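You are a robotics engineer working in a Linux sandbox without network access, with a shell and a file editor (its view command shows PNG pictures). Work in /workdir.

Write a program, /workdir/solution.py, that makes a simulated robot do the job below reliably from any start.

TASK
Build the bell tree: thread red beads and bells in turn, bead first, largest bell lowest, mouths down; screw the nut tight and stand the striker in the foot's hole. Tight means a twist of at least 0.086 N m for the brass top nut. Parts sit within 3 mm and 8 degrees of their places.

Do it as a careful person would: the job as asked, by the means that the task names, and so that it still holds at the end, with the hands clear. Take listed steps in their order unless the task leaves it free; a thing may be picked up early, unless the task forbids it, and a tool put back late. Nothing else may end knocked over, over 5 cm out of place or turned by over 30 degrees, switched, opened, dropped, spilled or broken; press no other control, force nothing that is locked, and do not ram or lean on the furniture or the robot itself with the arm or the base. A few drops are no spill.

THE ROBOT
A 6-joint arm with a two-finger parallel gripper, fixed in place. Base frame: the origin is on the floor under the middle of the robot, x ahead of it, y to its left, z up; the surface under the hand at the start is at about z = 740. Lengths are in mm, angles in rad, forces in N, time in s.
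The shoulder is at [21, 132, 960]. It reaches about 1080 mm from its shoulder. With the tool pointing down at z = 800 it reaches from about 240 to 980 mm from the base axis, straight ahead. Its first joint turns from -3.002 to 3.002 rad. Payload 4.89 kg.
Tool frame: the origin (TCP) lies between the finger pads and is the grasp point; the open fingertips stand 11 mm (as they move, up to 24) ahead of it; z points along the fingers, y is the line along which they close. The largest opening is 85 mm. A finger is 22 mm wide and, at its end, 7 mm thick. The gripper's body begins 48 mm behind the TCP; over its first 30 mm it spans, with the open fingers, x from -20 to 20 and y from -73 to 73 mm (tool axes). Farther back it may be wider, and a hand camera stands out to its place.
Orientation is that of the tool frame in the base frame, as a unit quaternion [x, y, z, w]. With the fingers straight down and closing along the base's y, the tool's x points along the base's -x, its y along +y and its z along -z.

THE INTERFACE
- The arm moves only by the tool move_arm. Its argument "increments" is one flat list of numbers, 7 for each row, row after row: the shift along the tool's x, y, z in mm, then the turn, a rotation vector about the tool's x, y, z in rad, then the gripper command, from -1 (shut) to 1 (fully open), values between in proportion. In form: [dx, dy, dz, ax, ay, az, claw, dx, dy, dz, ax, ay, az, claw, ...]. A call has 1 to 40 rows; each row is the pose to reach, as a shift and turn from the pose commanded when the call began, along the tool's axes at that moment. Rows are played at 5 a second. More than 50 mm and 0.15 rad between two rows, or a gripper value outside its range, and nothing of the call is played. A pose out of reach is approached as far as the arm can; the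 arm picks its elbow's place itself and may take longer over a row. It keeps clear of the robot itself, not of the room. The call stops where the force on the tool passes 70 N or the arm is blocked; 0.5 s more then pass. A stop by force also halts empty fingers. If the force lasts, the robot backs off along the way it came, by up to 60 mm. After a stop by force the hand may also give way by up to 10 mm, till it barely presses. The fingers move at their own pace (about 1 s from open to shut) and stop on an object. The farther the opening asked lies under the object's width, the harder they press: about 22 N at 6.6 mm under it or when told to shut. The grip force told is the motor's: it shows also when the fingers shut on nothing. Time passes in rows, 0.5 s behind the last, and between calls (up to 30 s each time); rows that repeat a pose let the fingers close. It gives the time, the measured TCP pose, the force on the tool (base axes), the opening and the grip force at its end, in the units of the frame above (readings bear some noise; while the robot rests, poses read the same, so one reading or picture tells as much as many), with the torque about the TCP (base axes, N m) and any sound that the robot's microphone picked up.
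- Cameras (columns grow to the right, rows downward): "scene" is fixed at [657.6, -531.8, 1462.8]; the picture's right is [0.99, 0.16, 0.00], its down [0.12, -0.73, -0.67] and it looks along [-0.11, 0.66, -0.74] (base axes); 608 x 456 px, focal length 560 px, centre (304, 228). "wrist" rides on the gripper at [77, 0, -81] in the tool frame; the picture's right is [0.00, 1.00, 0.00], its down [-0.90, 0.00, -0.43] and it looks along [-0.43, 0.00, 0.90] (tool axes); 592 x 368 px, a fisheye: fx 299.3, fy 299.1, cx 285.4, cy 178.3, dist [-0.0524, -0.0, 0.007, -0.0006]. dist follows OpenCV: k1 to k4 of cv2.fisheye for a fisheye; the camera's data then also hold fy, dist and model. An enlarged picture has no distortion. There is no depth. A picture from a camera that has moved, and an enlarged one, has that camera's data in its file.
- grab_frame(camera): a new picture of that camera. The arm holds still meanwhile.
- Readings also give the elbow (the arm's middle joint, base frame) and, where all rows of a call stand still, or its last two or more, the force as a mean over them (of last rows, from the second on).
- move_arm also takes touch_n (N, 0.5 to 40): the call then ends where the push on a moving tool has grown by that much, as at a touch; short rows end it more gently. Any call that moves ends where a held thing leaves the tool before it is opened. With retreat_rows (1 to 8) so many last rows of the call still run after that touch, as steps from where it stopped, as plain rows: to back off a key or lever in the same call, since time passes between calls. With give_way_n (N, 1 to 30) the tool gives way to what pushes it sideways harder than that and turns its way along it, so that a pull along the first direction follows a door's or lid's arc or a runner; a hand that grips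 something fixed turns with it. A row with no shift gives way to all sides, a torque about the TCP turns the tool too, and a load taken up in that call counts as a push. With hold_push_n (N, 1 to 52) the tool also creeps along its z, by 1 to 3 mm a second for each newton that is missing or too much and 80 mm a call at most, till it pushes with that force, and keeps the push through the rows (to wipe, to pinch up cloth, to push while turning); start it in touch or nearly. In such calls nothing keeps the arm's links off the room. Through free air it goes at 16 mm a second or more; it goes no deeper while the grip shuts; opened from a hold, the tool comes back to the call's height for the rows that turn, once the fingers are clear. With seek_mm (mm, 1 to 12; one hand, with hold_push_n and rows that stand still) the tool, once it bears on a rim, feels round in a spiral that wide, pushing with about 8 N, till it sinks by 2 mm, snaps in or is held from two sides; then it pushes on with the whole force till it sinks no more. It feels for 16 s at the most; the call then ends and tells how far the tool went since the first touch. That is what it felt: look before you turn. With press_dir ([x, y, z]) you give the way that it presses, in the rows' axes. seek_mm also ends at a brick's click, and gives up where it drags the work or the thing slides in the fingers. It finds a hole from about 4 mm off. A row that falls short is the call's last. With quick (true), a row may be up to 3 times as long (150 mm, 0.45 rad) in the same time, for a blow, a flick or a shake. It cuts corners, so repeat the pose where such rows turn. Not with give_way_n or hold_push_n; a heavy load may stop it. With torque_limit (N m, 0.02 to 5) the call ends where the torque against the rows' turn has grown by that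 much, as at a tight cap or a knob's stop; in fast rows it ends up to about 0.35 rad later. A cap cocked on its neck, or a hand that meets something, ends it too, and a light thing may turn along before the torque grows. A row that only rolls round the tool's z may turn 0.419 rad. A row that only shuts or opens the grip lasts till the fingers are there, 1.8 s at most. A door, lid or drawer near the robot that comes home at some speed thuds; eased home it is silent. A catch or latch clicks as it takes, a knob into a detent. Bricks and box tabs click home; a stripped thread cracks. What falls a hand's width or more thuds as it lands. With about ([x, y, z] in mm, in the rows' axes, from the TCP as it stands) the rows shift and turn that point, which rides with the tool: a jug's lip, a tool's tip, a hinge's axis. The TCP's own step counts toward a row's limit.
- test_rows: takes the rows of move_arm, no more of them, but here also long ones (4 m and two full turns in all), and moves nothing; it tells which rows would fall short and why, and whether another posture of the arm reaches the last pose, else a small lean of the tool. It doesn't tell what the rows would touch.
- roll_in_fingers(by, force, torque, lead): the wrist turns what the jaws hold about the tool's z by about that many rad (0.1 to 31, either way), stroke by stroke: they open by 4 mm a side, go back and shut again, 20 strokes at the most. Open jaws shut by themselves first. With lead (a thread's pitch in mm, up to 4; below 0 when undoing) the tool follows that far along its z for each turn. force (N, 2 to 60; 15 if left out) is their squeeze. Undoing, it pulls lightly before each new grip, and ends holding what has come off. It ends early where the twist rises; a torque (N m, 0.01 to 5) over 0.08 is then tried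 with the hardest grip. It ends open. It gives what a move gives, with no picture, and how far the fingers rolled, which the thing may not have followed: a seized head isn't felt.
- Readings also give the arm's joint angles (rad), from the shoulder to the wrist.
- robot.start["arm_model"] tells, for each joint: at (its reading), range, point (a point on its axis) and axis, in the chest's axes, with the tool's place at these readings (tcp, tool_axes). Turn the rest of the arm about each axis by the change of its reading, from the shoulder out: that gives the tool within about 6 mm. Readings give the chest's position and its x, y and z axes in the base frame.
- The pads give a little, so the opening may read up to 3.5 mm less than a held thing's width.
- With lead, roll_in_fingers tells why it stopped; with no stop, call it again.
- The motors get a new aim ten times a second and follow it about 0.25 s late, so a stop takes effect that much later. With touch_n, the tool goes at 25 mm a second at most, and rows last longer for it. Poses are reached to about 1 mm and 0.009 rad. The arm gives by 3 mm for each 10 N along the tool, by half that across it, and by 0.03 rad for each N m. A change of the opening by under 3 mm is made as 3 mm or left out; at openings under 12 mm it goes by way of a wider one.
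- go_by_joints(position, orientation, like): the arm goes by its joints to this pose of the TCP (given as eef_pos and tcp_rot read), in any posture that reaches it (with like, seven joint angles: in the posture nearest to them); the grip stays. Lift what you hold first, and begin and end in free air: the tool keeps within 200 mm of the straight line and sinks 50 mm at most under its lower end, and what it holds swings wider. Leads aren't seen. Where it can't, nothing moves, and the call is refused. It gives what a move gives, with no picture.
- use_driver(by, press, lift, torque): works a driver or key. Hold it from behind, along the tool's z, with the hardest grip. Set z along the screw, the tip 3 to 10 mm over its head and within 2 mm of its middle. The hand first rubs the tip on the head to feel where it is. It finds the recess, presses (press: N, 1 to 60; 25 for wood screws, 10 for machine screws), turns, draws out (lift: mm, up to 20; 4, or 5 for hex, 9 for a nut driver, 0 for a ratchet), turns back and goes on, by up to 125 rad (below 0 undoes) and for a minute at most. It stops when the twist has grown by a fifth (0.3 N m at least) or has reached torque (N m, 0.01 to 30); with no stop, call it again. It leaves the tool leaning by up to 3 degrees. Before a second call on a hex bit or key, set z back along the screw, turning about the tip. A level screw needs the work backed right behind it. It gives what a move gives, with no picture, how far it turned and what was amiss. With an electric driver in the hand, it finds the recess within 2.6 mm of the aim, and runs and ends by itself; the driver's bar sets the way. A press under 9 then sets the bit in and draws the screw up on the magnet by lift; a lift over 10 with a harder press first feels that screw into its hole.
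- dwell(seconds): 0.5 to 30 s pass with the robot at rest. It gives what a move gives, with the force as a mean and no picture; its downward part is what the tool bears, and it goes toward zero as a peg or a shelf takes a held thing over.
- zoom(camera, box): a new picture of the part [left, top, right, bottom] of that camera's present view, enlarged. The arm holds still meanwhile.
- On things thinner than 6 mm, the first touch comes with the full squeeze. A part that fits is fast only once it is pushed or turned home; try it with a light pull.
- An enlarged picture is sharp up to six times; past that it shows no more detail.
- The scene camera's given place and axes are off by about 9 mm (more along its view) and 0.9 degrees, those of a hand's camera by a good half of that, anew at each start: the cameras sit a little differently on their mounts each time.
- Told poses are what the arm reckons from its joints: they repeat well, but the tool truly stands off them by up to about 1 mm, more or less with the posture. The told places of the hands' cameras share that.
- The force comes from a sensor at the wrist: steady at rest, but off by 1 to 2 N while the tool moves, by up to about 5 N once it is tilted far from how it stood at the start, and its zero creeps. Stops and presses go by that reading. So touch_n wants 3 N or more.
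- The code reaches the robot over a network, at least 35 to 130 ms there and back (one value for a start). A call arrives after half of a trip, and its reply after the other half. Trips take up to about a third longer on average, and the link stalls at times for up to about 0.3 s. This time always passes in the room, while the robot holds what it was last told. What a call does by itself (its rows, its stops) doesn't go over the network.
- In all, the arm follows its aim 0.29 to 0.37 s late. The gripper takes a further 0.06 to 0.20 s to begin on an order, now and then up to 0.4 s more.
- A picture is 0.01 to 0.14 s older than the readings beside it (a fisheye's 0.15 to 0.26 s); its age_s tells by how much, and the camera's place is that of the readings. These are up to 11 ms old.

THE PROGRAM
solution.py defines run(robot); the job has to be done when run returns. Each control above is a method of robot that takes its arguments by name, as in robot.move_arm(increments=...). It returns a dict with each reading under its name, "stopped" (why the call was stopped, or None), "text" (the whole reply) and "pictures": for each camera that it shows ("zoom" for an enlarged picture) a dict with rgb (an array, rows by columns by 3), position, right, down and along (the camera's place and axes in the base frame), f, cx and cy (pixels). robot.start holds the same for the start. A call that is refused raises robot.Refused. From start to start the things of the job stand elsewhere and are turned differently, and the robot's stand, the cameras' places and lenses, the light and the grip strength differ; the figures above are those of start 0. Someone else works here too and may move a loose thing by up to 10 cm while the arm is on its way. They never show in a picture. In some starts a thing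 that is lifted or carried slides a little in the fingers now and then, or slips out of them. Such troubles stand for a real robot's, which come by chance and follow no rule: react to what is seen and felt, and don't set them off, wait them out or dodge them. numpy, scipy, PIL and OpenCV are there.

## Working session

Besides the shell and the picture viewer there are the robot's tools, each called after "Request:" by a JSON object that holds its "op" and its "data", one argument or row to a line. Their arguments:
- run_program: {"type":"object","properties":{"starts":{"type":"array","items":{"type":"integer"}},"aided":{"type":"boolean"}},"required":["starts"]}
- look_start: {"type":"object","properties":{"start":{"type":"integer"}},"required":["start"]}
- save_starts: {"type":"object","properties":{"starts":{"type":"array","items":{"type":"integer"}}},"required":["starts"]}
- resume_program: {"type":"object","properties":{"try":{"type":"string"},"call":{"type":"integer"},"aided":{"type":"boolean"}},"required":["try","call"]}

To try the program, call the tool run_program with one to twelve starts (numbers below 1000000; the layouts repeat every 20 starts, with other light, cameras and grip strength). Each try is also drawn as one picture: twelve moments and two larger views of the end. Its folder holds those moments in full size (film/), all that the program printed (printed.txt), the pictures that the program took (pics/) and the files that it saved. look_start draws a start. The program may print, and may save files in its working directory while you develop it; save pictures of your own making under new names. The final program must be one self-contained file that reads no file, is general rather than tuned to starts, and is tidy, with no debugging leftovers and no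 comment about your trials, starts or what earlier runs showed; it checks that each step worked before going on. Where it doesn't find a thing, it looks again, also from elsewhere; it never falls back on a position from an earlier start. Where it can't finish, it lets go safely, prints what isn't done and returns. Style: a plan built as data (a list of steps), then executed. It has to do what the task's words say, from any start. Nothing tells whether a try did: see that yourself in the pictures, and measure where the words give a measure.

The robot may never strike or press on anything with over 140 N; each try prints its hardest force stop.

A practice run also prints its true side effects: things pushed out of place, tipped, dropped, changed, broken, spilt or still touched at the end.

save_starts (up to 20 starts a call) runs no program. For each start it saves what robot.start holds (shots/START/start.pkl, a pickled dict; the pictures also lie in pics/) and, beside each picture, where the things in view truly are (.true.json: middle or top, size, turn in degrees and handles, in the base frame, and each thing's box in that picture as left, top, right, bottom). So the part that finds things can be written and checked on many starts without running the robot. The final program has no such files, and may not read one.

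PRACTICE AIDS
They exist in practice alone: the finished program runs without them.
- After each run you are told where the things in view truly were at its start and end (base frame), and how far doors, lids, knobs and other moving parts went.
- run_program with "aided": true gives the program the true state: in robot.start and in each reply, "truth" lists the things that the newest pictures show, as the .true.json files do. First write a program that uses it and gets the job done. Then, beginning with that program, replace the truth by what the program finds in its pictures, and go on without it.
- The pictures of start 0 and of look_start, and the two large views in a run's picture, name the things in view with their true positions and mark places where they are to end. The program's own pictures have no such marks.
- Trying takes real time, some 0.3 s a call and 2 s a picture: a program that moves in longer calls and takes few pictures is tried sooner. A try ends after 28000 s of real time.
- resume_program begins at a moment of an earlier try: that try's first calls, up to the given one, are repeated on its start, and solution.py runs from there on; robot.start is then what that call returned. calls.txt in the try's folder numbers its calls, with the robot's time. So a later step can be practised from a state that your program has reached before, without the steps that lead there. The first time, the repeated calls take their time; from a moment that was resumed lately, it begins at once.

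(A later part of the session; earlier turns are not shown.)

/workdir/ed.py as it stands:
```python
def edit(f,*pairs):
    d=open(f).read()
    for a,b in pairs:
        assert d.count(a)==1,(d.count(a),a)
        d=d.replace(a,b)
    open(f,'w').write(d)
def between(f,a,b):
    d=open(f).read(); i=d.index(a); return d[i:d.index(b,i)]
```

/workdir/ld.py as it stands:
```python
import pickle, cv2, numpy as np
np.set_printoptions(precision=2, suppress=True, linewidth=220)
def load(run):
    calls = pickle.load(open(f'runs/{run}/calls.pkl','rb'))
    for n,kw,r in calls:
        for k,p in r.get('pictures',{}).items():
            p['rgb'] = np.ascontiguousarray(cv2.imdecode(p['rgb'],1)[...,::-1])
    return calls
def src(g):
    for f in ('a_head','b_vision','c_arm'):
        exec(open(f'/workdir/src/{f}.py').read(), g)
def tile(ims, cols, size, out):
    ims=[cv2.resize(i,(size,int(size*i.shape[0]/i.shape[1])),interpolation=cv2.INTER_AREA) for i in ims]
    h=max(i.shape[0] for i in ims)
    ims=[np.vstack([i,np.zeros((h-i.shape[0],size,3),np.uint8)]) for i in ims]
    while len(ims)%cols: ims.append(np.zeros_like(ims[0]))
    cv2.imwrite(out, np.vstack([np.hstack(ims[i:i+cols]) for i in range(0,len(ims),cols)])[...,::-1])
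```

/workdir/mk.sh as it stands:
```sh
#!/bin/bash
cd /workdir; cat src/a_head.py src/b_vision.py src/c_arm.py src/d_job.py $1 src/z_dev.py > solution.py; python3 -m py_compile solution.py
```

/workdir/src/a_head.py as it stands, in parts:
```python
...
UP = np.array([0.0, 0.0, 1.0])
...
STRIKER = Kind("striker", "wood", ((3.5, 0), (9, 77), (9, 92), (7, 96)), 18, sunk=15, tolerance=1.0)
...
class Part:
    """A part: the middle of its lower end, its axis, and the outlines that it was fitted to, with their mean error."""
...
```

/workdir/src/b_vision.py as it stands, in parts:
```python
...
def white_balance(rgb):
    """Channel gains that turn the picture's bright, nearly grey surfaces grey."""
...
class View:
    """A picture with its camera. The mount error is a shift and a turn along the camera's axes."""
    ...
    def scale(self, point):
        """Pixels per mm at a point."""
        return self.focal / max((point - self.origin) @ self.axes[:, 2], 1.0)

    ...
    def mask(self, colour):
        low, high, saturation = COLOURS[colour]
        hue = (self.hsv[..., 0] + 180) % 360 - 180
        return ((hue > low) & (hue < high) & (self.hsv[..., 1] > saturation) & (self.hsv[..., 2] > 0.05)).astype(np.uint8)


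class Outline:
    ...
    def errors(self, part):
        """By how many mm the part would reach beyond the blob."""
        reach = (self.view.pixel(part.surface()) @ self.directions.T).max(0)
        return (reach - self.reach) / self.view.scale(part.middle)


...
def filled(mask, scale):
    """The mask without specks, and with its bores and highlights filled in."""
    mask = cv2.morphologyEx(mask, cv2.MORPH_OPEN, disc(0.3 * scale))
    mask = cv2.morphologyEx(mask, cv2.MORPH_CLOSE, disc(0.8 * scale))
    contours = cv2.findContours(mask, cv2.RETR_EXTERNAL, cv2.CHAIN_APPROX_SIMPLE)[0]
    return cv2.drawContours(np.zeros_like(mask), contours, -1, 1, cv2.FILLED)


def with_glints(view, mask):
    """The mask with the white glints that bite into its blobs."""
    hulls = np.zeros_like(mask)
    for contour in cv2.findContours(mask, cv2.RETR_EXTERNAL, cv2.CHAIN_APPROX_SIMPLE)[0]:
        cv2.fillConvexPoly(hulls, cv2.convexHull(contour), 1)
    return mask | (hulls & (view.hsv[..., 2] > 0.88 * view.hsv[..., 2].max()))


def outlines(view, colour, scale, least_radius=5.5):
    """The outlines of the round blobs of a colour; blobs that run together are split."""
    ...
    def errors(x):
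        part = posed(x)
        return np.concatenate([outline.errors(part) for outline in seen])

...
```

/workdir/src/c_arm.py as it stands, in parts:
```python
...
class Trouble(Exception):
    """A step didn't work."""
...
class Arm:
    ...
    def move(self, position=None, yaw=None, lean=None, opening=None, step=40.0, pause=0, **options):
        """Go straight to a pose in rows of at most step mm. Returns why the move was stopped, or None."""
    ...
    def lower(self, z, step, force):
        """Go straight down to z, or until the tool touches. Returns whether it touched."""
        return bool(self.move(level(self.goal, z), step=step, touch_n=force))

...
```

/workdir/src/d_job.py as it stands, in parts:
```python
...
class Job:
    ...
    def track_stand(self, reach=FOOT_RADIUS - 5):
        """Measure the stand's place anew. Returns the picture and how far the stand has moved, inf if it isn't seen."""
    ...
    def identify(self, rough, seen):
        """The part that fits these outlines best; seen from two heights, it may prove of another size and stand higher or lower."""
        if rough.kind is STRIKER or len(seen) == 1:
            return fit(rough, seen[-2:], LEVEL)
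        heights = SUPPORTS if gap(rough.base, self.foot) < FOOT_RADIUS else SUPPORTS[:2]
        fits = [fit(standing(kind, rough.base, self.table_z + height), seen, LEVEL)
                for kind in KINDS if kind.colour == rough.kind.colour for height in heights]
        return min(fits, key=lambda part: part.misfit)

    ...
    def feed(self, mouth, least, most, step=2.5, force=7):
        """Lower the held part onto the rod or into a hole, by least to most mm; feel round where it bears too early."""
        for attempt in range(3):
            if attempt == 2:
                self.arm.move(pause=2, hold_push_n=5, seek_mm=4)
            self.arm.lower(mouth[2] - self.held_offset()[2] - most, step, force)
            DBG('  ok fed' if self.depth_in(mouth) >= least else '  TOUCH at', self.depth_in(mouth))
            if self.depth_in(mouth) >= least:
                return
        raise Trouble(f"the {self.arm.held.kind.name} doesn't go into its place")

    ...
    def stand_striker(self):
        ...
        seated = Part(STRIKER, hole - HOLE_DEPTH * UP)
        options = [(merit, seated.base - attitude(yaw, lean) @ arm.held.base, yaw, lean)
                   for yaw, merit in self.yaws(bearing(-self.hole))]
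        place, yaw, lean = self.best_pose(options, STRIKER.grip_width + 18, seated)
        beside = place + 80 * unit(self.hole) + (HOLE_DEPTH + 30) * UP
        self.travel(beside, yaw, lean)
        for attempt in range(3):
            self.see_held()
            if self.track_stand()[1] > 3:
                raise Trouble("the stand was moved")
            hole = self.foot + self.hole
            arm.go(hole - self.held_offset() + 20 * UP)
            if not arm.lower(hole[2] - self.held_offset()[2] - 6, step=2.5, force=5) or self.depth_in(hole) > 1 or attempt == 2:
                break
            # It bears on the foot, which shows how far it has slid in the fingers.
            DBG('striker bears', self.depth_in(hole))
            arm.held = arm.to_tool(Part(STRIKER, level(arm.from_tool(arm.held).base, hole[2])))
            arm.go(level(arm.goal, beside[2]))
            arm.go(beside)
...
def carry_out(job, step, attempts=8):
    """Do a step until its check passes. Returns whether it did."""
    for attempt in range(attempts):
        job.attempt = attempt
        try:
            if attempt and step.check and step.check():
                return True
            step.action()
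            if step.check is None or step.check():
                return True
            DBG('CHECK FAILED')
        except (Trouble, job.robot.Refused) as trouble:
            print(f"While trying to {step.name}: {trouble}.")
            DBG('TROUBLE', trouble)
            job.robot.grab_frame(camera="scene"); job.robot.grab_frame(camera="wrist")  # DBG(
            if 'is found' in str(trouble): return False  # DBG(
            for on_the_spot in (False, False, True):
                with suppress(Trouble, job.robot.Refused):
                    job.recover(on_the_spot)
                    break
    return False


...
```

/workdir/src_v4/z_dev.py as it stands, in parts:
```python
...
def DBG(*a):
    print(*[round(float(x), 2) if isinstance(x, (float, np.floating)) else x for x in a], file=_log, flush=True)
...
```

View /workdir/m.png

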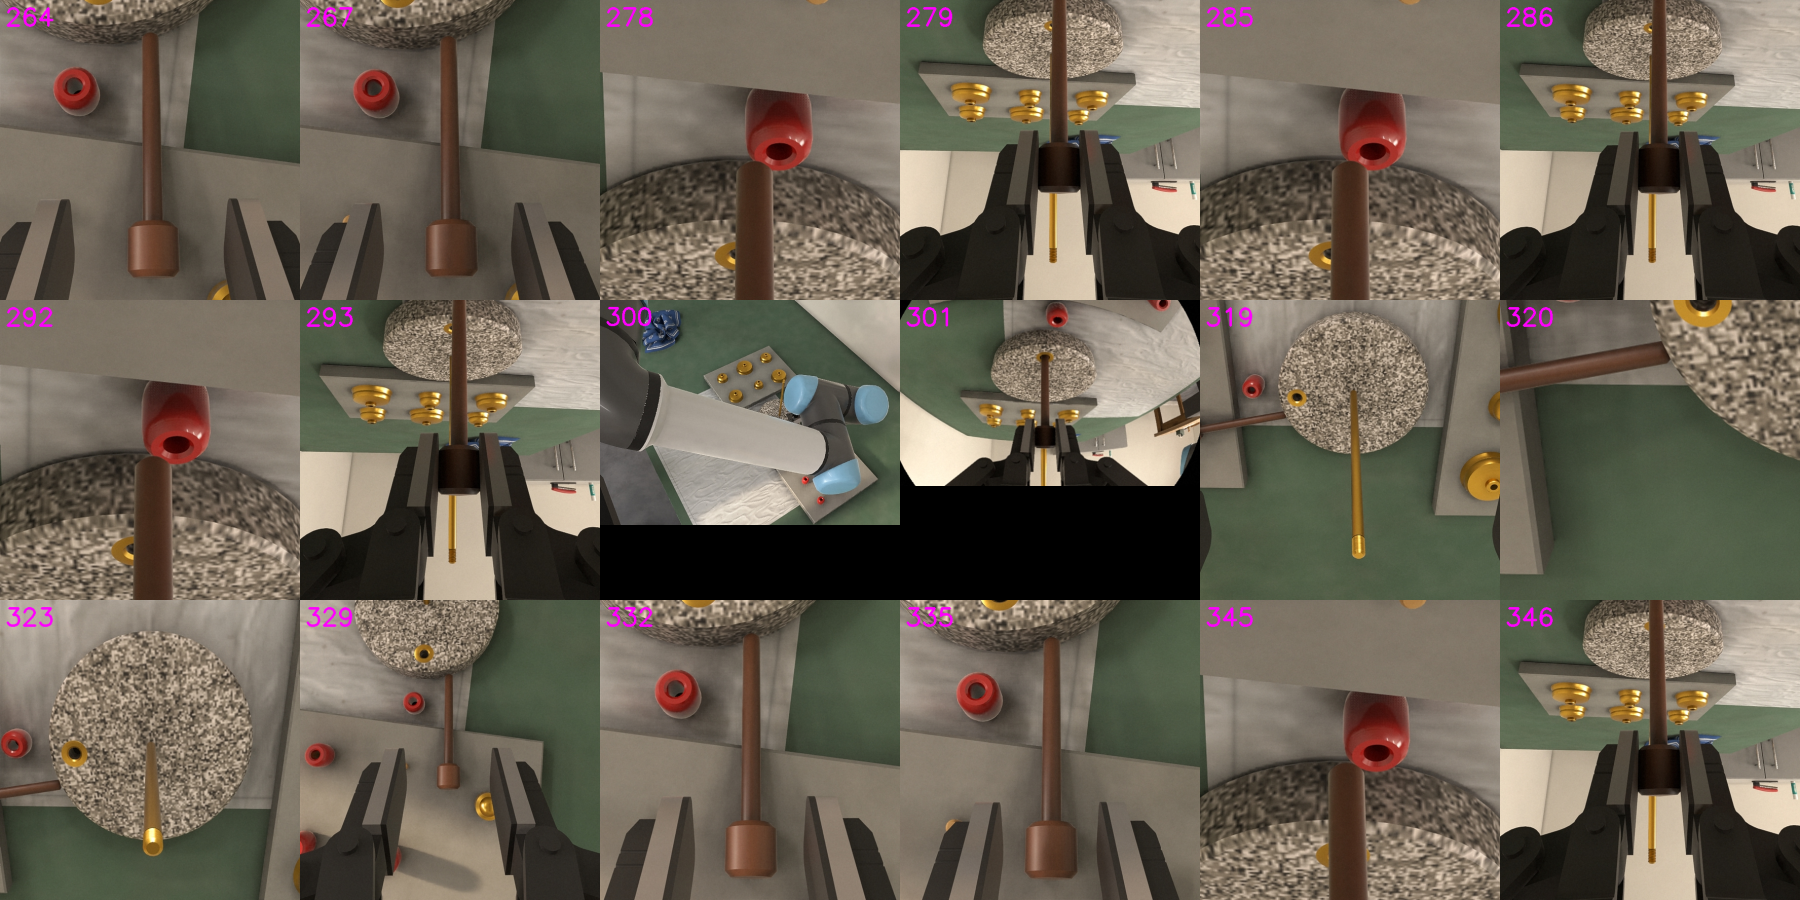

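```bash
cd /workdir && cat > e10.py <<'EOF'
from ed import *
J='src/d_job.py'
edit(J, ("self.arm.move(pause=2, hold_push_n=5, seek_mm=4)", "self.arm.move(pause=2, hold_push_n=5, seek_mm=4, press_dir=(-UP @ self.arm.aim_axes).tolist())"),
("""            if self.track_stand()[1] > 3:
                raise Trouble("the stand was moved")
            hole = self.foot + self.hole""", """            if lean < 0.5 and self.track_stand()[1] > 3:  # at a greater lean, the foot is seen too flat to be measured
                raise Trouble("the stand was moved")
            hole = self.foot + self.hole"""),
('''"""The part that fits these outlines best; seen from two heights, it may prove of another size and stand higher or lower."""''',
 '''"""The part that fits these outlines best; in two of them it may prove another size, or stand higher or lower."""'''),
("            if 'is found' in str(trouble): return False  # DBG(\n", ""),
)
EOF
python3 e10.py && ./mk.sh
```

```text
(no output)
```

Request:
{"op": "run_program", "data": {
  "starts": [46,52,53,54,55,56,57,58,59,60,61,62],
  "aided": true
}}

```text
start 46: the program ran to its end; ended at 1045 s after 741 calls; force stops 0; side effects: none; picture: runs/023_start46/film.png
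truly, at the start (base frame, mm): bell tree stand middle [704.0, 58.0, 838.0], turned -85.0 degrees; red spacer bead middle [691.0, -79.0, 768.0], turned -89.0 degrees; largest chime bell middle [720.0, 300.0, 768.0], turned -85.0 degrees; red spacer bead middle [692.0, -144.0, 768.0], turned -89.0 degrees; large chime bell middle [815.0, 217.0, 768.0], turned -85.0 degrees; red spacer bead middle [693.0, -209.0, 768.0], turned -89.0 degrees; broad chime bell middle [640.0, 202.0, 768.0], turned -85.0 degrees; red spacer bead middle [626.0, -80.0, 768.0], turned -89.0 degrees; narrow chime bell middle [807.0, 307.0, 768.0], turned -85.0 degrees; red spacer bead middle [627.0, -145.0, 768.0], turned -89.0 degrees; little chime bell middle [632.0, 292.0, 768.0], turned -85.0 degrees; red spacer bead middle [628.0, -210.0, 768.0], turned -89.0 degrees; smallest chime bell middle [727.0, 210.0, 768.0], turned -85.0 degrees; wooden striker middle [761.0, -188.0, 791.0], turned -89.0 degrees; brass top nut middle [759.0, -98.0, 767.0], turned -89.0 degrees; bead board middle [692.0, -144.0, 752.0], turned -89.0 degrees
truly, at the end (base frame, mm): bell tree stand middle [704.0, 58.0, 838.0], turned -85.0 degrees; largest chime bell middle [704.0, 58.0, 783.0], turned -85.0 degrees; large chime bell middle [704.0, 57.0, 810.0], turned -87.0 degrees; broad chime bell middle [704.0, 58.0, 837.0], turned -87.0 degrees; narrow chime bell middle [704.0, 58.0, 864.0], turned -87.0 degrees; little chime bell middle [703.0, 58.0, 891.0], turned -88.0 degrees; smallest chime bell middle [703.0, 58.0, 917.0], turned -88.0 degrees; wooden striker middle [708.0, 8.0, 794.0], turned -90.0 degrees; brass top nut middle [704.0, 58.0, 936.0], turned -135.0 degrees; bead board middle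 [692.0, -144.0, 752.0], turned -89.0 degrees; bell board middle [724.0, 255.0, 749.0], turned -85.0 degrees
truly, parts that move: large keepsake box lid turns from 0 (shut) to 102 (open) degrees: 102 at the start, 102 to 102 on the way, 102 at the end
While trying to thread the largest bell: the largest bell slipped out of the fingers.
While trying to stand the striker in the foot's hole: no striker is found.
While trying to stand the striker in the foot's hole: no striker is found.
The bell tree is built.

start 52: the program ran to its end; ended at 788 s after 477 calls; force stops 0; side effects: none; picture: runs/023_start52/film.png
truly, at the start (base frame, mm): bell tree stand middle [745.0, -43.0, 838.0], turned -85.0 degrees; red spacer bead middle [699.0, -173.0, 768.0], turned -92.0 degrees; largest chime bell middle [718.0, 205.0, 768.0], turned -82.0 degrees; red spacer bead middle [697.0, -238.0, 768.0], turned -92.0 degrees; large chime bell middle [818.0, 129.0, 768.0], turned -82.0 degrees; red spacer bead middle [694.0, -303.0, 768.0], turned -92.0 degrees; broad chime bell middle [644.0, 103.0, 768.0], turned -82.0 degrees; red spacer bead middle [634.0, -170.0, 768.0], turned -92.0 degrees; narrow chime bell middle [805.0, 218.0, 768.0], turned -82.0 degrees; red spacer bead middle [632.0, -235.0, 768.0], turned -92.0 degrees; little chime bell middle [631.0, 192.0, 768.0], turned -82.0 degrees; red spacer bead middle [629.0, -300.0, 768.0], turned -92.0 degrees; smallest chime bell middle [731.0, 116.0, 768.0], turned -82.0 degrees; wooden striker middle [763.0, -286.0, 791.0], turned -92.0 degrees; brass top nut middle [767.0, -196.0, 767.0], turned -92.0 degrees; bell board middle [725.0, 161.0, 749.0], turned -82.0 degrees
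truly, at the end (base frame, mm): bell tree stand middle [745.0, -44.0, 838.0], turned -85.0 degrees; largest chime bell middle [745.0, -43.0, 783.0], turned -89.0 degrees; large chime bell middle [745.0, -43.0, 810.0], turned -66.0 degrees; broad chime bell middle [745.0, -44.0, 837.0], turned -89.0 degrees; narrow chime bell middle [745.0, -44.0, 864.0], turned -87.0 degrees; little chime bell middle [745.0, -44.0, 891.0], turned -86.0 degrees; smallest chime bell middle [745.0, -43.0, 917.0], turned -86.0 degrees; wooden striker middle [750.0, -94.0, 794.0], turned 5.0 degrees; brass top nut middle [745.0, -44.0, 936.0], turned -122.0 degrees; bead board middle [697.0, -238.0, 752.0], turned -92.0 degrees; bell board middle [725.0, 161.0, 749.0], turned -82.0 degrees
The bell tree is built.

start 53: the program ran to its end; ended at 796 s after 477 calls; force stops 0; side effects: none; picture: runs/023_start53/film.png
truly, at the start (base frame, mm): bell tree stand middle [650.0, 65.0, 838.0], turned -91.0 degrees; red spacer bead middle [648.0, -75.0, 768.0], turned -90.0 degrees; largest chime bell middle [668.0, 308.0, 768.0], turned -84.0 degrees; red spacer bead middle [648.0, -140.0, 768.0], turned -90.0 degrees; large chime bell middle [766.0, 229.0, 768.0], turned -84.0 degrees; red spacer bead middle [648.0, -205.0, 768.0], turned -90.0 degrees; broad chime bell middle [591.0, 209.0, 768.0], turned -84.0 degrees; red spacer bead middle [583.0, -75.0, 768.0], turned -90.0 degrees; narrow chime bell middle [756.0, 318.0, 768.0], turned -84.0 degrees; red spacer bead middle [583.0, -140.0, 768.0], turned -90.0 degrees; little chime bell middle [581.0, 298.0, 768.0], turned -84.0 degrees; red spacer bead middle [583.0, -205.0, 768.0], turned -90.0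 degrees; smallest chime bell middle [678.0, 219.0, 768.0], turned -84.0 degrees; wooden striker middle [716.0, -185.0, 791.0], turned -90.0 degrees; brass top nut middle [716.0, -95.0, 767.0], turned -90.0 degrees; bead board middle [648.0, -140.0, 752.0], turned -90.0 degrees
truly, at the end (base frame, mm): bell tree stand middle [650.0, 65.0, 838.0], turned -91.0 degrees; largest chime bell middle [651.0, 65.0, 783.0], turned -86.0 degrees; large chime bell middle [650.0, 65.0, 810.0], turned -87.0 degrees; broad chime bell middle [650.0, 65.0, 837.0], turned -87.0 degrees; narrow chime bell middle [650.0, 65.0, 864.0], turned -87.0 degrees; little chime bell middle [651.0, 65.0, 891.0], turned -88.0 degrees; smallest chime bell middle [651.0, 65.0, 917.0], turned -92.0 degrees; wooden striker middle [650.0, 15.0, 794.0], turned -4.0 degrees; brass top nut middle [650.0, 65.0, 936.0], turned 61.0 degrees; bead board middle [648.0, -140.0, 752.0], turned -90.0 degrees; bell board middle [673.0, 263.0, 749.0], turned -84.0 degrees
While trying to thread the smallest bell: the smallest bell slipped out of the fingers.
The bell tree is built.

start 54: the program ran to its end; ended at 1043 s after 745 calls; force stops 0; side effects: none; picture: runs/023_start54/film.png
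truly, at the start (base frame, mm): bell tree stand middle [691.0, 97.0, 838.0], turned -87.0 degrees; red spacer bead middle [695.0, -38.0, 768.0], turned -92.0 degrees; largest chime bell middle [719.0, 345.0, 768.0], turned -92.0 degrees; red spacer bead middle [692.0, -103.0, 768.0], turned -92.0 degrees; large chime bell middle [804.0, 251.0, 768.0], turned -92.0 degrees; red spacer bead middle [690.0, -168.0, 768.0], turned -92.0 degrees; broad chime bell middle [628.0, 258.0, 768.0], turned -92.0 degrees; red spacer bead middle [630.0, -35.0, 768.0], turned -92.0 degrees; narrow chime bell middle [807.0, 341.0, 768.0], turned -92.0 degrees; red spacer bead middle [627.0, -100.0, 768.0], turned -92.0 degrees; little chime bell middle [631.0, 348.0, 768.0], turned -92.0 degrees; red spacer bead middle [625.0, -165.0, 768.0], turned -92.0 degrees; smallest chime bell middle [716.0, 255.0, 768.0], turned -92.0 degrees; wooden striker middle [759.0, -150.0, 791.0], turned -92.0 degrees; brass top nut middle [762.0, -60.0, 767.0], turned -92.0 degrees; bead board middle [692.0, -103.0, 752.0], turned -92.0 degrees
truly, at the end (base frame, mm): bell tree stand middle [691.0, 97.0, 838.0], turned -87.0 degrees; largest chime bell middle [691.0, 97.0, 783.0], turned -89.0 degrees; large chime bell middle [691.0, 96.0, 810.0], turned -90.0 degrees; broad chime bell middle [691.0, 97.0, 837.0], turned -92.0 degrees; narrow chime bell middle [691.0, 97.0, 864.0], turned -91.0 degrees; little chime bell middle [691.0, 97.0, 891.0], turned -94.0 degrees; smallest chime bell middle [690.0, 97.0, 917.0], turned -94.0 degrees; wooden striker middle [694.0, 47.0, 794.0], turned -98.0 degrees; brass top nut middle [691.0, 97.0, 936.0], turned -134.0 degrees; bead board middle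 [692.0, -103.0, 752.0], turned -92.0 degrees; bell board middle [718.0, 300.0, 749.0], turned -92.0 degrees
truly, parts that move: large keepsake box lid turns from 0 (shut) to 102 (open) degrees: 102 at the start, 102 to 102 on the way, 102 at the end
While trying to stand the striker in the foot's hole: no striker is found.
While trying to stand the striker in the foot's hole: no striker is found.
The bell tree is built.

start 55: the program ran to its end; ended at 855 s after 564 calls; force stops 0; side effects: none; picture: runs/023_start55/film.png
truly, at the start (base frame, mm): bell tree stand middle [760.0, 11.0, 838.0], turned -83.0 degrees; red spacer bead middle [741.0, -143.0, 768.0], turned -90.0 degrees; largest chime bell middle [758.0, 250.0, 768.0], turned -90.0 degrees; red spacer bead middle [741.0, -208.0, 768.0], turned -90.0 degrees; large chime bell middle [846.0, 160.0, 768.0], turned -90.0 degrees; red spacer bead middle [741.0, -273.0, 768.0], turned -90.0 degrees; broad chime bell middle [670.0, 160.0, 768.0], turned -90.0 degrees; red spacer bead middle [676.0, -143.0, 768.0], turned -90.0 degrees; narrow chime bell middle [846.0, 250.0, 768.0], turned -90.0 degrees; red spacer bead middle [676.0, -208.0, 768.0], turned -90.0 degrees; little chime bell middle [670.0, 250.0, 768.0], turned -90.0 degrees; red spacer bead middle [676.0, -273.0, 768.0], turned -90.0 degrees; smallest chime bell middle [758.0, 160.0, 768.0], turned -90.0 degrees; wooden striker middle [809.0, -253.0, 791.0], turned -90.0 degrees; brass top nut middle [809.0, -163.0, 767.0], turned -90.0 degrees; bead board middle [741.0, -208.0, 752.0], turned -90.0 degrees
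truly, at the end (base frame, mm): bell tree stand middle [760.0, 11.0, 838.0], turned -83.0 degrees; largest chime bell middle [760.0, 11.0, 783.0], turned -92.0 degrees; large chime bell middle [760.0, 11.0, 810.0], turned -93.0 degrees; broad chime bell middle [760.0, 11.0, 837.0], turned -92.0 degrees; narrow chime bell middle [760.0, 12.0, 864.0], turned -93.0 degrees; little chime bell middle [759.0, 11.0, 891.0], turned -93.0 degrees; smallest chime bell middle [759.0, 11.0, 917.0], turned -93.0 degrees; wooden striker middle [766.0, -39.0, 794.0], turned 7.0 degrees; brass top nut middle [760.0, 11.0, 936.0], turned -129.0 degrees; bell board middle [758.0, 205.0, 749.0], turned -90.0 degrees; bead board middle [741.0, -208.0, 752.0], turned -90.0 degrees
While trying to stand the striker in the foot's hole: no striker is found.
The bell tree is built.

start 56: the program ran to its end; ended at 710 s after 457 calls; force stops 0; side effects: none; picture: runs/023_start56/film.png
truly, at the start (base frame, mm): bell tree stand middle [688.0, 14.0, 838.0], turned -94.0 degrees; red spacer bead middle [687.0, -122.0, 768.0], turned -87.0 degrees; largest chime bell middle [697.0, 248.0, 768.0], turned -93.0 degrees; red spacer bead middle [690.0, -187.0, 768.0], turned -87.0 degrees; large chime bell middle [780.0, 153.0, 768.0], turned -93.0 degrees; red spacer bead middle [694.0, -252.0, 768.0], turned -87.0 degrees; broad chime bell middle [604.0, 163.0, 768.0], turned -93.0 degrees; red spacer bead middle [622.0, -126.0, 768.0], turned -87.0 degrees; narrow chime bell middle [785.0, 243.0, 768.0], turned -93.0 degrees; red spacer bead middle [625.0, -191.0, 768.0], turned -87.0 degrees; little chime bell middle [610.0, 253.0, 768.0], turned -93.0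 degrees; red spacer bead middle [629.0, -256.0, 768.0], turned -87.0 degrees; smallest chime bell middle [692.0, 158.0, 768.0], turned -93.0 degrees; wooden striker middle [760.0, -229.0, 791.0], turned -87.0 degrees; brass top nut middle [756.0, -139.0, 767.0], turned -87.0 degrees
truly, at the end (base frame, mm): bell tree stand middle [688.0, 14.0, 838.0], turned -94.0 degrees; largest chime bell middle [688.0, 15.0, 783.0], turned -98.0 degrees; large chime bell middle [689.0, 14.0, 810.0], turned -98.0 degrees; broad chime bell middle [688.0, 14.0, 837.0], turned -98.0 degrees; narrow chime bell middle [688.0, 14.0, 864.0], turned -98.0 degrees; little chime bell middle [688.0, 15.0, 891.0], turned -96.0 degrees; smallest chime bell middle [688.0, 14.0, 917.0], turned -98.0 degrees; wooden striker middle [683.0, -34.0, 794.0], turned -1.0 degrees; brass top nut middle [688.0, 14.0, 936.0], turned -118.0 degrees; bell board middle [695.0, 203.0, 749.0], turned -93.0 degrees; bead board middle [690.0, -187.0, 752.0], turned -87.0 degrees
The bell tree is built.

start 57: the program ran to its end; ended at 799 s after 479 calls; force stops 0; side effects: none; picture: runs/023_start57/film.png
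truly, at the start (base frame, mm): bell tree stand middle [694.0, 122.0, 838.0], turned -91.0 degrees; red spacer bead middle [707.0, -30.0, 768.0], turned -95.0 degrees; largest chime bell middle [719.0, 355.0, 768.0], turned -92.0 degrees; red spacer bead middle [701.0, -95.0, 768.0], turned -95.0 degrees; large chime bell middle [803.0, 262.0, 768.0], turned -92.0 degrees; red spacer bead middle [695.0, -160.0, 768.0], turned -95.0 degrees; broad chime bell middle [627.0, 269.0, 768.0], turned -92.0 degrees; red spacer bead middle [642.0, -24.0, 768.0], turned -95.0 degrees; narrow chime bell middle [806.0, 351.0, 768.0], turned -92.0 degrees; red spacer bead middle [636.0, -89.0, 768.0], turned -95.0 degrees; little chime bell middle [631.0, 359.0, 768.0], turned -92.0 degrees; red spacer bead middle [630.0, -154.0, 768.0], turned -95.0 degrees; smallest chime bell middle [715.0, 265.0, 768.0], turned -92.0 degrees; wooden striker middle [764.0, -146.0, 791.0], turned -95.0 degrees; brass top nut middle [773.0, -56.0, 767.0], turned -95.0 degrees; yellow baby t-shirt middle [486.0, -557.0, 772.0], its own corners (two of the hem, then the upper outer ends) [[450.0, -502.0, 742.0], [465.0, -541.0, 742.0], [437.0, -636.0, 744.0], [578.0, -521.0, 741.0]], the middle of its top edge [531.0, -637.0, 749.0], 25% lying open
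truly, at the end (base frame, mm): bell tree stand middle [693.0, 122.0, 838.0], turned -91.0 degrees; largest chime bell middle [693.0, 122.0, 783.0], turned -85.0 degrees; large chime bell middle [693.0, 122.0, 810.0], turned -88.0 degrees; broad chime bell middle [693.0, 122.0, 837.0], turned -93.0 degrees; narrow chime bell middle [693.0, 122.0, 864.0], turned -93.0 degrees; little chime bell middle [693.0, 122.0, 891.0], turned -96.0 degrees; smallest chime bell middle [693.0, 122.0, 917.0], turned -98.0 degrees; wooden striker middle [693.0, 72.0, 794.0], turned -15.0 degrees; brass top nut middle [693.0, 122.0, 936.0], turned 65.0 degrees; bead board middle [701.0, -95.0, 752.0], turned -95.0 degrees; bell board middle [717.0, 310.0, 749.0], turned -92.0 degrees
While trying to find and measure the stand: a pose was out of reach.
While trying to thread the broad bell: the broad bell slipped out of the fingers.
The bell tree is built.

start 58: the program ran to its end; ended at 782 s after 503 calls; force stops 0; side effects: none; picture: runs/023_start58/film.png
truly, at the start (base frame, mm): bell tree stand middle [694.0, 20.0, 838.0], turned -83.0 degrees; red spacer bead middle [698.0, -125.0, 768.0], turned -90.0 degrees; largest chime bell middle [708.0, 250.0, 768.0], turned -90.0 degrees; red spacer bead middle [698.0, -190.0, 768.0], turned -90.0 degrees; large chime bell middle [796.0, 160.0, 768.0], turned -90.0 degrees; red spacer bead middle [698.0, -255.0, 768.0], turned -90.0 degrees; broad chime bell middle [620.0, 160.0, 768.0], turned -90.0 degrees; red spacer bead middle [633.0, -125.0, 768.0], turned -90.0 degrees; narrow chime bell middle [796.0, 250.0, 768.0], turned -90.0 degrees; red spacer bead middle [633.0, -190.0, 768.0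], turned -90.0 degrees; little chime bell middle [620.0, 250.0, 768.0], turned -90.0 degrees; red spacer bead middle [633.0, -255.0, 768.0], turned -90.0 degrees; smallest chime bell middle [708.0, 160.0, 768.0], turned -90.0 degrees; wooden striker middle [766.0, -235.0, 791.0], turned -90.0 degrees; brass top nut middle [766.0, -145.0, 767.0], turned -90.0 degrees; bell board middle [708.0, 205.0, 749.0], turned -90.0 degrees
truly, at the end (base frame, mm): bell tree stand middle [694.0, 20.0, 838.0], turned -84.0 degrees; largest chime bell middle [694.0, 19.0, 783.0], turned -92.0 degrees; large chime bell middle [694.0, 20.0, 810.0], turned -92.0 degrees; broad chime bell middle [694.0, 20.0, 837.0], turned -94.0 degrees; narrow chime bell middle [693.0, 20.0, 864.0], turned -93.0 degrees; little chime bell middle [693.0, 20.0, 891.0], turned -92.0 degrees; smallest chime bell middle [694.0, 19.0, 917.0], turned -93.0 degrees; wooden striker middle [699.0, -30.0, 794.0], turned 7.0 degrees; brass top nut middle [694.0, 20.0, 936.0], turned -127.0 degrees; bell board middle [708.0, 205.0, 749.0], turned -90.0 degrees; bead board middle [698.0, -190.0, 752.0], turned -90.0 degrees
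While trying to thread the broad bell: the broad bell slipped out of the fingers.
While trying to thread the narrow bell: the narrow bell slipped out of the fingers.
The bell tree is built.

start 59: the program ran to its end; ended at 830 s after 547 calls; force stops 0; side effects: none; picture: runs/023_start59/film.png
truly, at the start (base frame, mm): bell tree stand middle [579.0, 62.0, 838.0], turned -81.0 degrees; red spacer bead middle [598.0, -75.0, 768.0], turned -90.0 degrees; largest chime bell middle [608.0, 300.0, 768.0], turned -90.0 degrees; red spacer bead middle [598.0, -140.0, 768.0], turned -90.0 degrees; large chime bell middle [696.0, 210.0, 768.0], turned -90.0 degrees; red spacer bead middle [598.0, -205.0, 768.0], turned -90.0 degrees; broad chime bell middle [520.0, 210.0, 768.0], turned -90.0 degrees; red spacer bead middle [533.0, -75.0, 768.0], turned -90.0 degrees; narrow chime bell middle [696.0, 300.0, 768.0], turned -90.0 degrees; red spacer bead middle [533.0, -140.0, 768.0], turned -90.0 degrees; little chime bell middle [520.0, 300.0, 768.0], turned -90.0 degrees; red spacer bead middle [533.0, -205.0, 768.0], turned -90.0 degrees; smallest chime bell middle [608.0, 210.0, 768.0], turned -90.0 degrees; wooden striker middle [666.0, -185.0, 791.0], turned -90.0 degrees; brass top nut middle [666.0, -95.0, 767.0], turned -90.0 degrees; bead board middle [598.0, -140.0, 752.0], turned -90.0 degrees
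truly, at the end (base frame, mm): bell tree stand middle [579.0, 62.0, 838.0], turned -81.0 degrees; largest chime bell middle [579.0, 62.0, 783.0], turned 62.0 degrees; large chime bell middle [579.0, 62.0, 810.0], turned -95.0 degrees; broad chime bell middle [579.0, 62.0, 837.0], turned -96.0 degrees; narrow chime bell middle [578.0, 62.0, 864.0], turned -94.0 degrees; little chime bell middle [579.0, 62.0, 891.0], turned -93.0 degrees; smallest chime bell middle [579.0, 62.0, 917.0], turned -94.0 degrees; wooden striker middle [587.0, 12.0, 794.0], turned 2.0 degrees; brass top nut middle [579.0, 62.0, 936.0], turned -135.0 degrees; bead board middle [598.0, -140.0, 752.0], turned -90.0 degrees; bell board middle [608.0, 255.0, 749.0], turned -90.0 degrees
truly, parts that move: large keepsake box lid turns from 0 (shut) to 102 (open) degrees: 102 at the start, 102 to 102 on the way, 102 at the end
While trying to thread the largest bell: the largest bell slipped out of the fingers.
While trying to thread the narrow bell: the narrow bell slipped out of the fingers.
The bell tree is built.

start 60: the program ran to its end; ended at 1025 s after 711 calls; force stops 0; side effects: none; picture: runs/023_start60/film.png
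truly, at the start (base frame, mm): bell tree stand middle [744.0, 72.0, 838.0], turned -94.0 degrees; red spacer bead middle [698.0, -75.0, 768.0], turned -90.0 degrees; largest chime bell middle [708.0, 300.0, 768.0], turned -90.0 degrees; red spacer bead middle [698.0, -140.0, 768.0], turned -90.0 degrees; large chime bell middle [796.0, 210.0, 768.0], turned -90.0 degrees; red spacer bead middle [698.0, -205.0, 768.0], turned -90.0 degrees; broad chime bell middle [620.0, 210.0, 768.0], turned -90.0 degrees; red spacer bead middle [633.0, -75.0, 768.0], turned -90.0 degrees; narrow chime bell middle [796.0, 300.0, 768.0], turned -90.0 degrees; red spacer bead middle [633.0, -140.0, 768.0], turned -90.0 degrees; little chime bell middle [620.0, 300.0, 768.0], turned -90.0 degrees; red spacer bead middle [633.0, -205.0, 768.0], turned -90.0 degrees; smallest chime bell middle [708.0, 210.0, 768.0], turned -90.0 degrees; wooden striker middle [766.0, -185.0, 791.0], turned -90.0 degrees; brass top nut middle [766.0, -95.0, 767.0], turned -90.0 degrees; bead board middle [698.0, -140.0, 752.0], turned -90.0 degrees
truly, at the end (base frame, mm): bell tree stand middle [818.0, 65.0, 838.0], turned -96.0 degrees; largest chime bell middle [819.0, 65.0, 783.0], turned -95.0 degrees; large chime bell middle [818.0, 65.0, 810.0], turned -95.0 degrees; broad chime bell middle [818.0, 64.0, 837.0], turned -95.0 degrees; narrow chime bell middle [818.0, 65.0, 864.0], turned -94.0 degrees; little chime bell middle [818.0, 65.0, 891.0], turned -94.0 degrees; smallest chime bell middle [818.0, 65.0, 917.0], turned -95.0 degrees; wooden striker middle [813.0, 15.0, 794.0], turned -102.0 degrees; brass top nut middle [818.0, 65.0, 936.0], turned -142.0 degrees; bell board middle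 [708.0, 255.0, 749.0], turned -90.0 degrees; bead board middle [698.0, -140.0, 752.0], turned -90.0 degrees
truly, parts that move: large keepsake box lid turns from 0 (shut) to 102 (open) degrees: 102 at the start, 102 to 102 on the way, 102 at the end
While trying to find and measure the stand: the rod's tip isn't seen.
While trying to stand the striker in the foot's hole: no striker is found.
While trying to stand the striker in the foot's hole: no striker is found.
The bell tree is built.

start 61: the program ran to its end; ended at 729 s after 465 calls; force stops 0; side effects: none; picture: runs/023_start61/film.png
truly, at the start (base frame, mm): bell tree stand middle [571.0, 8.0, 838.0], turned -97.0 degrees; red spacer bead middle [598.0, -125.0, 768.0], turned -90.0 degrees; largest chime bell middle [589.0, 260.0, 768.0], turned -81.0 degrees; red spacer bead middle [598.0, -190.0, 768.0], turned -90.0 degrees; large chime bell middle [690.0, 184.0, 768.0], turned -81.0 degrees; red spacer bead middle [598.0, -255.0, 768.0], turned -90.0 degrees; broad chime bell middle [516.0, 157.0, 768.0], turned -81.0 degrees; red spacer bead middle [533.0, -125.0, 768.0], turned -90.0 degrees; narrow chime bell middle [676.0, 273.0, 768.0], turned -81.0 degrees; red spacer bead middle [533.0, -190.0, 768.0], turned -90.0 degrees; little chime bell middle [502.0, 246.0, 768.0], turned -81.0 degrees; red spacer bead middle [533.0, -255.0, 768.0], turned -90.0 degrees; smallest chime bell middle [603.0, 171.0, 768.0], turned -81.0 degrees; wooden striker middle [666.0, -235.0, 791.0], turned -90.0 degrees; brass top nut middle [666.0, -145.0, 767.0], turned -90.0 degrees; bell board middle [596.0, 215.0, 749.0], turned -81.0 degrees
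truly, at the end (base frame, mm): bell tree stand middle [571.0, 8.0, 838.0], turned -97.0 degrees; largest chime bell middle [571.0, 8.0, 783.0], turned -78.0 degrees; large chime bell middle [571.0, 9.0, 810.0], turned -79.0 degrees; broad chime bell middle [571.0, 8.0, 837.0], turned -80.0 degrees; narrow chime bell middle [571.0, 8.0, 864.0], turned -82.0 degrees; little chime bell middle [571.0, 8.0, 891.0], turned -82.0 degrees; smallest chime bell middle [571.0, 8.0, 917.0], turned -83.0 degrees; wooden striker middle [564.0, -42.0, 794.0], turned -10.0 degrees; brass top nut middle [571.0, 8.0, 936.0], turned -128.0 degrees; bead board middle [598.0, -190.0, 752.0], turned -90.0 degrees; bell board middle [596.0, 215.0, 749.0], turned -81.0 degrees
The bell tree is built.

start 62: the program ran to its end; ended at 841 s after 567 calls; force stops 0; side effects: none; picture: runs/023_start62/film.png
truly, at the start (base frame, mm): bell tree stand middle [734.0, -42.0, 838.0], turned -97.0 degrees; red spacer bead middle [748.0, -175.0, 768.0], turned -90.0 degrees; largest chime bell middle [761.0, 196.0, 768.0], turned -94.0 degrees; red spacer bead middle [748.0, -240.0, 768.0], turned -90.0 degrees; large chime bell middle [843.0, 100.0, 768.0], turned -94.0 degrees; red spacer bead middle [748.0, -305.0, 768.0], turned -90.0 degrees; broad chime bell middle [667.0, 112.0, 768.0], turned -94.0 degrees; red spacer bead middle [683.0, -175.0, 768.0], turned -90.0 degrees; narrow chime bell middle [849.0, 190.0, 768.0], turned -94.0 degrees; red spacer bead middle [683.0, -240.0, 768.0], turned -90.0 degrees; little chime bell middle [673.0, 202.0, 768.0], turned -94.0 degrees; red spacer bead middle [683.0, -305.0, 768.0], turned -90.0 degrees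; smallest chime bell middle [755.0, 106.0, 768.0], turned -94.0 degrees; wooden striker middle [816.0, -285.0, 791.0], turned -90.0 degrees; brass top nut middle [816.0, -195.0, 767.0], turned -90.0 degrees; bead board middle [748.0, -240.0, 752.0], turned -90.0 degrees
truly, at the end (base frame, mm): bell tree stand middle [660.0, -13.0, 838.0], turned -98.0 degrees; largest chime bell middle [660.0, -13.0, 783.0], turned 167.0 degrees; large chime bell middle [660.0, -13.0, 810.0], turned -103.0 degrees; broad chime bell middle [660.0, -14.0, 837.0], turned -97.0 degrees; narrow chime bell middle [659.0, -13.0, 864.0], turned -99.0 degrees; little chime bell middle [659.0, -14.0, 891.0], turned -97.0 degrees; smallest chime bell middle [659.0, -14.0, 917.0], turned -98.0 degrees; wooden striker middle [653.0, -63.0, 794.0], turned -4.0 degrees; brass top nut middle [660.0, -13.0, 936.0], turned -111.0 degrees; bell board middle [758.0, 151.0, 749.0], turned -94.0 degrees; bead board middle [748.0, -240.0, 752.0], turned -90.0 degrees
While trying to find and measure the stand: the rod's tip isn't seen.
While trying to thread the largest bell: the largest bell slipped out of the fingers.
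While trying to thread the largest bell: the largest bell slipped out of the fingers.
While trying to thread the smallest bell: the smallest bell slipped out of the fingers.
The bell tree is built.
```

```bash
cd /workdir && for r in 54 55; do sed -n '/===== stand the striker/,$p' runs/023_start$r/dbg.txt | grep -v "^      #\|TRUE\|track" | cut -c1-200 | head -24; echo; done; sed -n '1,/TROUBLE/p' runs/023_start57/dbg.txt | tail -12 | cut -c1-220
```

```text
===== stand the striker in the foot's hole
hole [693.53  46.4  765.68] 0.42 49.94
  pose (np.float64(0.0), np.float64(0.3), np.float64(6.0))
survey [ 757.82 -151.08  757.68] [('striker', [759.0, -151.0, 743.0], 0.41)]
  look striker [ 759.32 -150.74  742.68] 0.41
  pose (np.float64(0.0), np.float64(0.3), np.float64(6.0))
  look striker [ 759.2  -150.65  742.68] 0.83
not there striker 24
survey [ 759.2  -150.65  757.68] [('striker', [759.0, -151.0, 743.0], 0.31)]
  pose (np.float64(0.0), np.float64(0.3), np.float64(6.0))
survey [ 759.14 -151.11  757.68] [('striker', [759.0, -151.0, 743.0], 0.43)]
  look striker [ 759.07 -150.81  742.68] 0.43
  pose (np.float64(0.0), np.float64(0.3), np.float64(6.0))
  look striker [ 759.05 -150.82  742.68] 0.83
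not there striker 24
survey [ 759.05 -150.82  757.68] [('striker', [759.0, -151.0, 743.0], 0.25)]
  pose (np.float64(0.0), np.float64(0.3), np.float64(6.0))
survey [ 759.09 -150.86  757.68] [('striker', [759.0, -151.0, 743.0], 0.47)]
  look striker [ 759.2  -150.98  742.68] 0.47
  pose (np.float64(0.0), np.float64(0.3), np.float64(6.0))
  look striker [ 759.16 -150.92  742.68] 0.55
not there striker 24
survey [ 759.16 -150.92  757.68] [('striker', [759.0, -151.0, 743.0], 0.29)]
survey [ 817.12 -128.72  757.68] [('striker', [759.0, -151.0, 743.0], 0.23)]

===== stand the striker in the foot's hole
hole [765.18 -38.4  765.18] 0.45 50.23
  pose (np.float64(0.0), np.float64(0.3), np.float64(6.0))
survey [ 807.41 -252.88  757.18] [('striker', [809.0, -253.0, 742.0], 0.31)]
  look striker [ 808.52 -253.18  742.18] 0.31
  pose (np.float64(0.0), np.float64(0.3), np.float64(6.0))
  look striker [ 808.49 -253.12  742.18] 0.31
not there striker 24
survey [ 808.49 -253.12  757.18] [('striker', [808.0, -253.0, 742.0], 0.38)]
  pose (np.float64(0.0), np.float64(0.3), np.float64(6.0))
survey [ 808.48 -253.11  757.18] [('striker', [809.0, -253.0, 742.0], 0.33)]
  look striker [ 808.53 -253.19  742.18] 0.33
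  pose (np.float64(0.0), np.float64(0.3), np.float64(6.0))
  look striker [ 808.48 -253.13  742.18] 1.0
not it striker [ 808.48 -253.13  742.18] 1.0
examined striker 4 (array([ 807.52, -253.22,  791.84]), array([0.02, 0.  , 1.  ]), np.float64(758.7776344951938), 0.2591500231104848)
  pose (np.float64(0.0), np.float64(0.3), np.float64(6.0))
survey [ 807.52 -253.22  757.18] [('striker', [808.0, -253.0, 742.0], 0.31)]
  look striker [ 808.46 -253.06  742.18] 0.31
  pose (np.float64(0.0), np.float64(0.3), np.float64(6.0))
  look striker [ 808.47 -252.99  742.18] 0.34
not there striker 24
survey [ 808.47 -252.99  757.18] [('striker', [809.0, -253.0, 742.0], 0.35)]
survey [ 800.46 -239.31  757.18] [('striker', [809.0, -254.0, 742.0], 0.36)]

===== find and measure the stand
      #1 grab_frame
      #2 move_ 6.7 [230.6, -35.8, 1033.0] F [0.0, 0.0, -0.2] Mz 0.01 w 85.1 0.1  
TROUBLE a pose was out of reach
```

```bash
cd /workdir && cat > t6.py <<'EOF'
from ld import *
src(globals())
import re
ims=[]
for run in ('023_start54','023_start55'):
    txt=open(f'runs/{run}/dbg.txt').read()
    calls=load(run)
    me=np.array(eval(re.findall(r'calib (\[.*?\])',txt)[-1]))
    gains=white_balance(calls[0][2]['pictures']['wrist']['rgb'])
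    ids=[int(x) for x in re.findall(r'#(\d+) zoom\n(?:    TRUE.*\n)*not there striker',txt)][:2]
    p=np.array([float(x) for x in re.findall(r'look striker \[(.*?)\]',txt)[0].split()])
    part=Part(STRIKER,p)
    for i in ids:
        v=View(calls[i][2]['pictures']['zoom'],gains,me); s=v.scale(part.middle)
        m=v.mask('wood'); f=filled(m,s); g=filled(with_glints(v,f),s)
        im=v.picture['rgb'].copy(); ims.append(im.copy()); im[m==0]//=3; im[(f>0)&(m==0)]=(0,0,255); im[(g>0)&(f==0)]=(0,255,0)
        print(i,[(np.round(o.middle),len(o.reach),np.abs(o.errors(part)).mean().round(2)) for o in outlines(v,'wood',s)])
        ims.append(im)
tile(ims,4,400,'m.png')
EOF
python3 t6.py; sed -n '1,/calib/p' runs/023_start57/dbg.txt | head -20 | cut -c1-200
```

```text
428 [(array([296., 416.]), 41, np.float64(5.9)), (array([289., 215.]), 35, np.float64(4.18))]
441 [(array([297., 416.]), 45, np.float64(8.41)), (array([300., 217.]), 31, np.float64(2.61))]
428 [(array([300., 412.]), 48, np.float64(9.76)), (array([299., 215.]), 33, np.float64(3.14))]
459 [(array([296., 411.]), 44, np.float64(7.75)), (array([287., 214.]), 33, np.float64(3.34))]
===== find and measure the stand
      #1 grab_frame
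      #2 move_ 6.7 [230.6, -35.8, 1033.0] F [0.0, 0.0, -0.2] Mz 0.01 w 85.1 0.1  
TROUBLE a pose was out of reach
      #3 grab_frame
      #4 grab_frame
      #5 dwell 8.0 [230.6, -35.9, 1033.3] F [-0.2, -0.5, -0.3] Mz 0.01 w 85.1 0.0 {'seconds': 0.5} 
      #6 move_ 9.0 [230.6, -35.9, 1033.3] F [-0.2, -0.3, -0.2] Mz 0.0 w 85.1 0.0  
      #7 grab_frame
      #8 move_ 15.8 [644.9, 108.9, 1044.8] F [-0.2, -0.2, -0.5] Mz 0.01 w 85.1 0.1  
      #9 dwell 16.9 [645.0, 108.5, 1045.0] F [-0.5, -0.1, -0.3] Mz 0.0 w 85.1 0.1 {'seconds': 0.5} 
      #10 zoom
      #11 move_ 18.3 [697.7, 119.8, 986.7] F [0.2, 0.2, 0.3] Mz 0.0 w 85.1 0.1  
      #12 dwell 19.4 [697.7, 119.6, 986.7] F [0.0, 0.6, 0.6] Mz -0.01 w 85.1 0.2 {'seconds': 0.5} 
      #13 zoom
      #14 move_ 23.2 [697.9, 119.1, 987.0] F [0.2, 0.8, 0.3] Mz -0.02 w 85.1 0.1  
      #15 dwell 24.3 [697.9, 119.1, 987.0] F [0.2, 0.8, 0.0] Mz -0.01 w 85.1 0.2 {'seconds': 0.5} 
      #16 zoom
      #17 move_ 26.6 [698.0, 119.2, 987.2] F [-0.3, 0.2, 0.1] Mz 0.0 w 85.1 0.1  
      #18 dwell 27.7 [698.0, 119.1, 987.1] F [-0.2, 0.0, 0.1] Mz 0.01 w 85.1 0.0 {'seconds': 0.5} 
```

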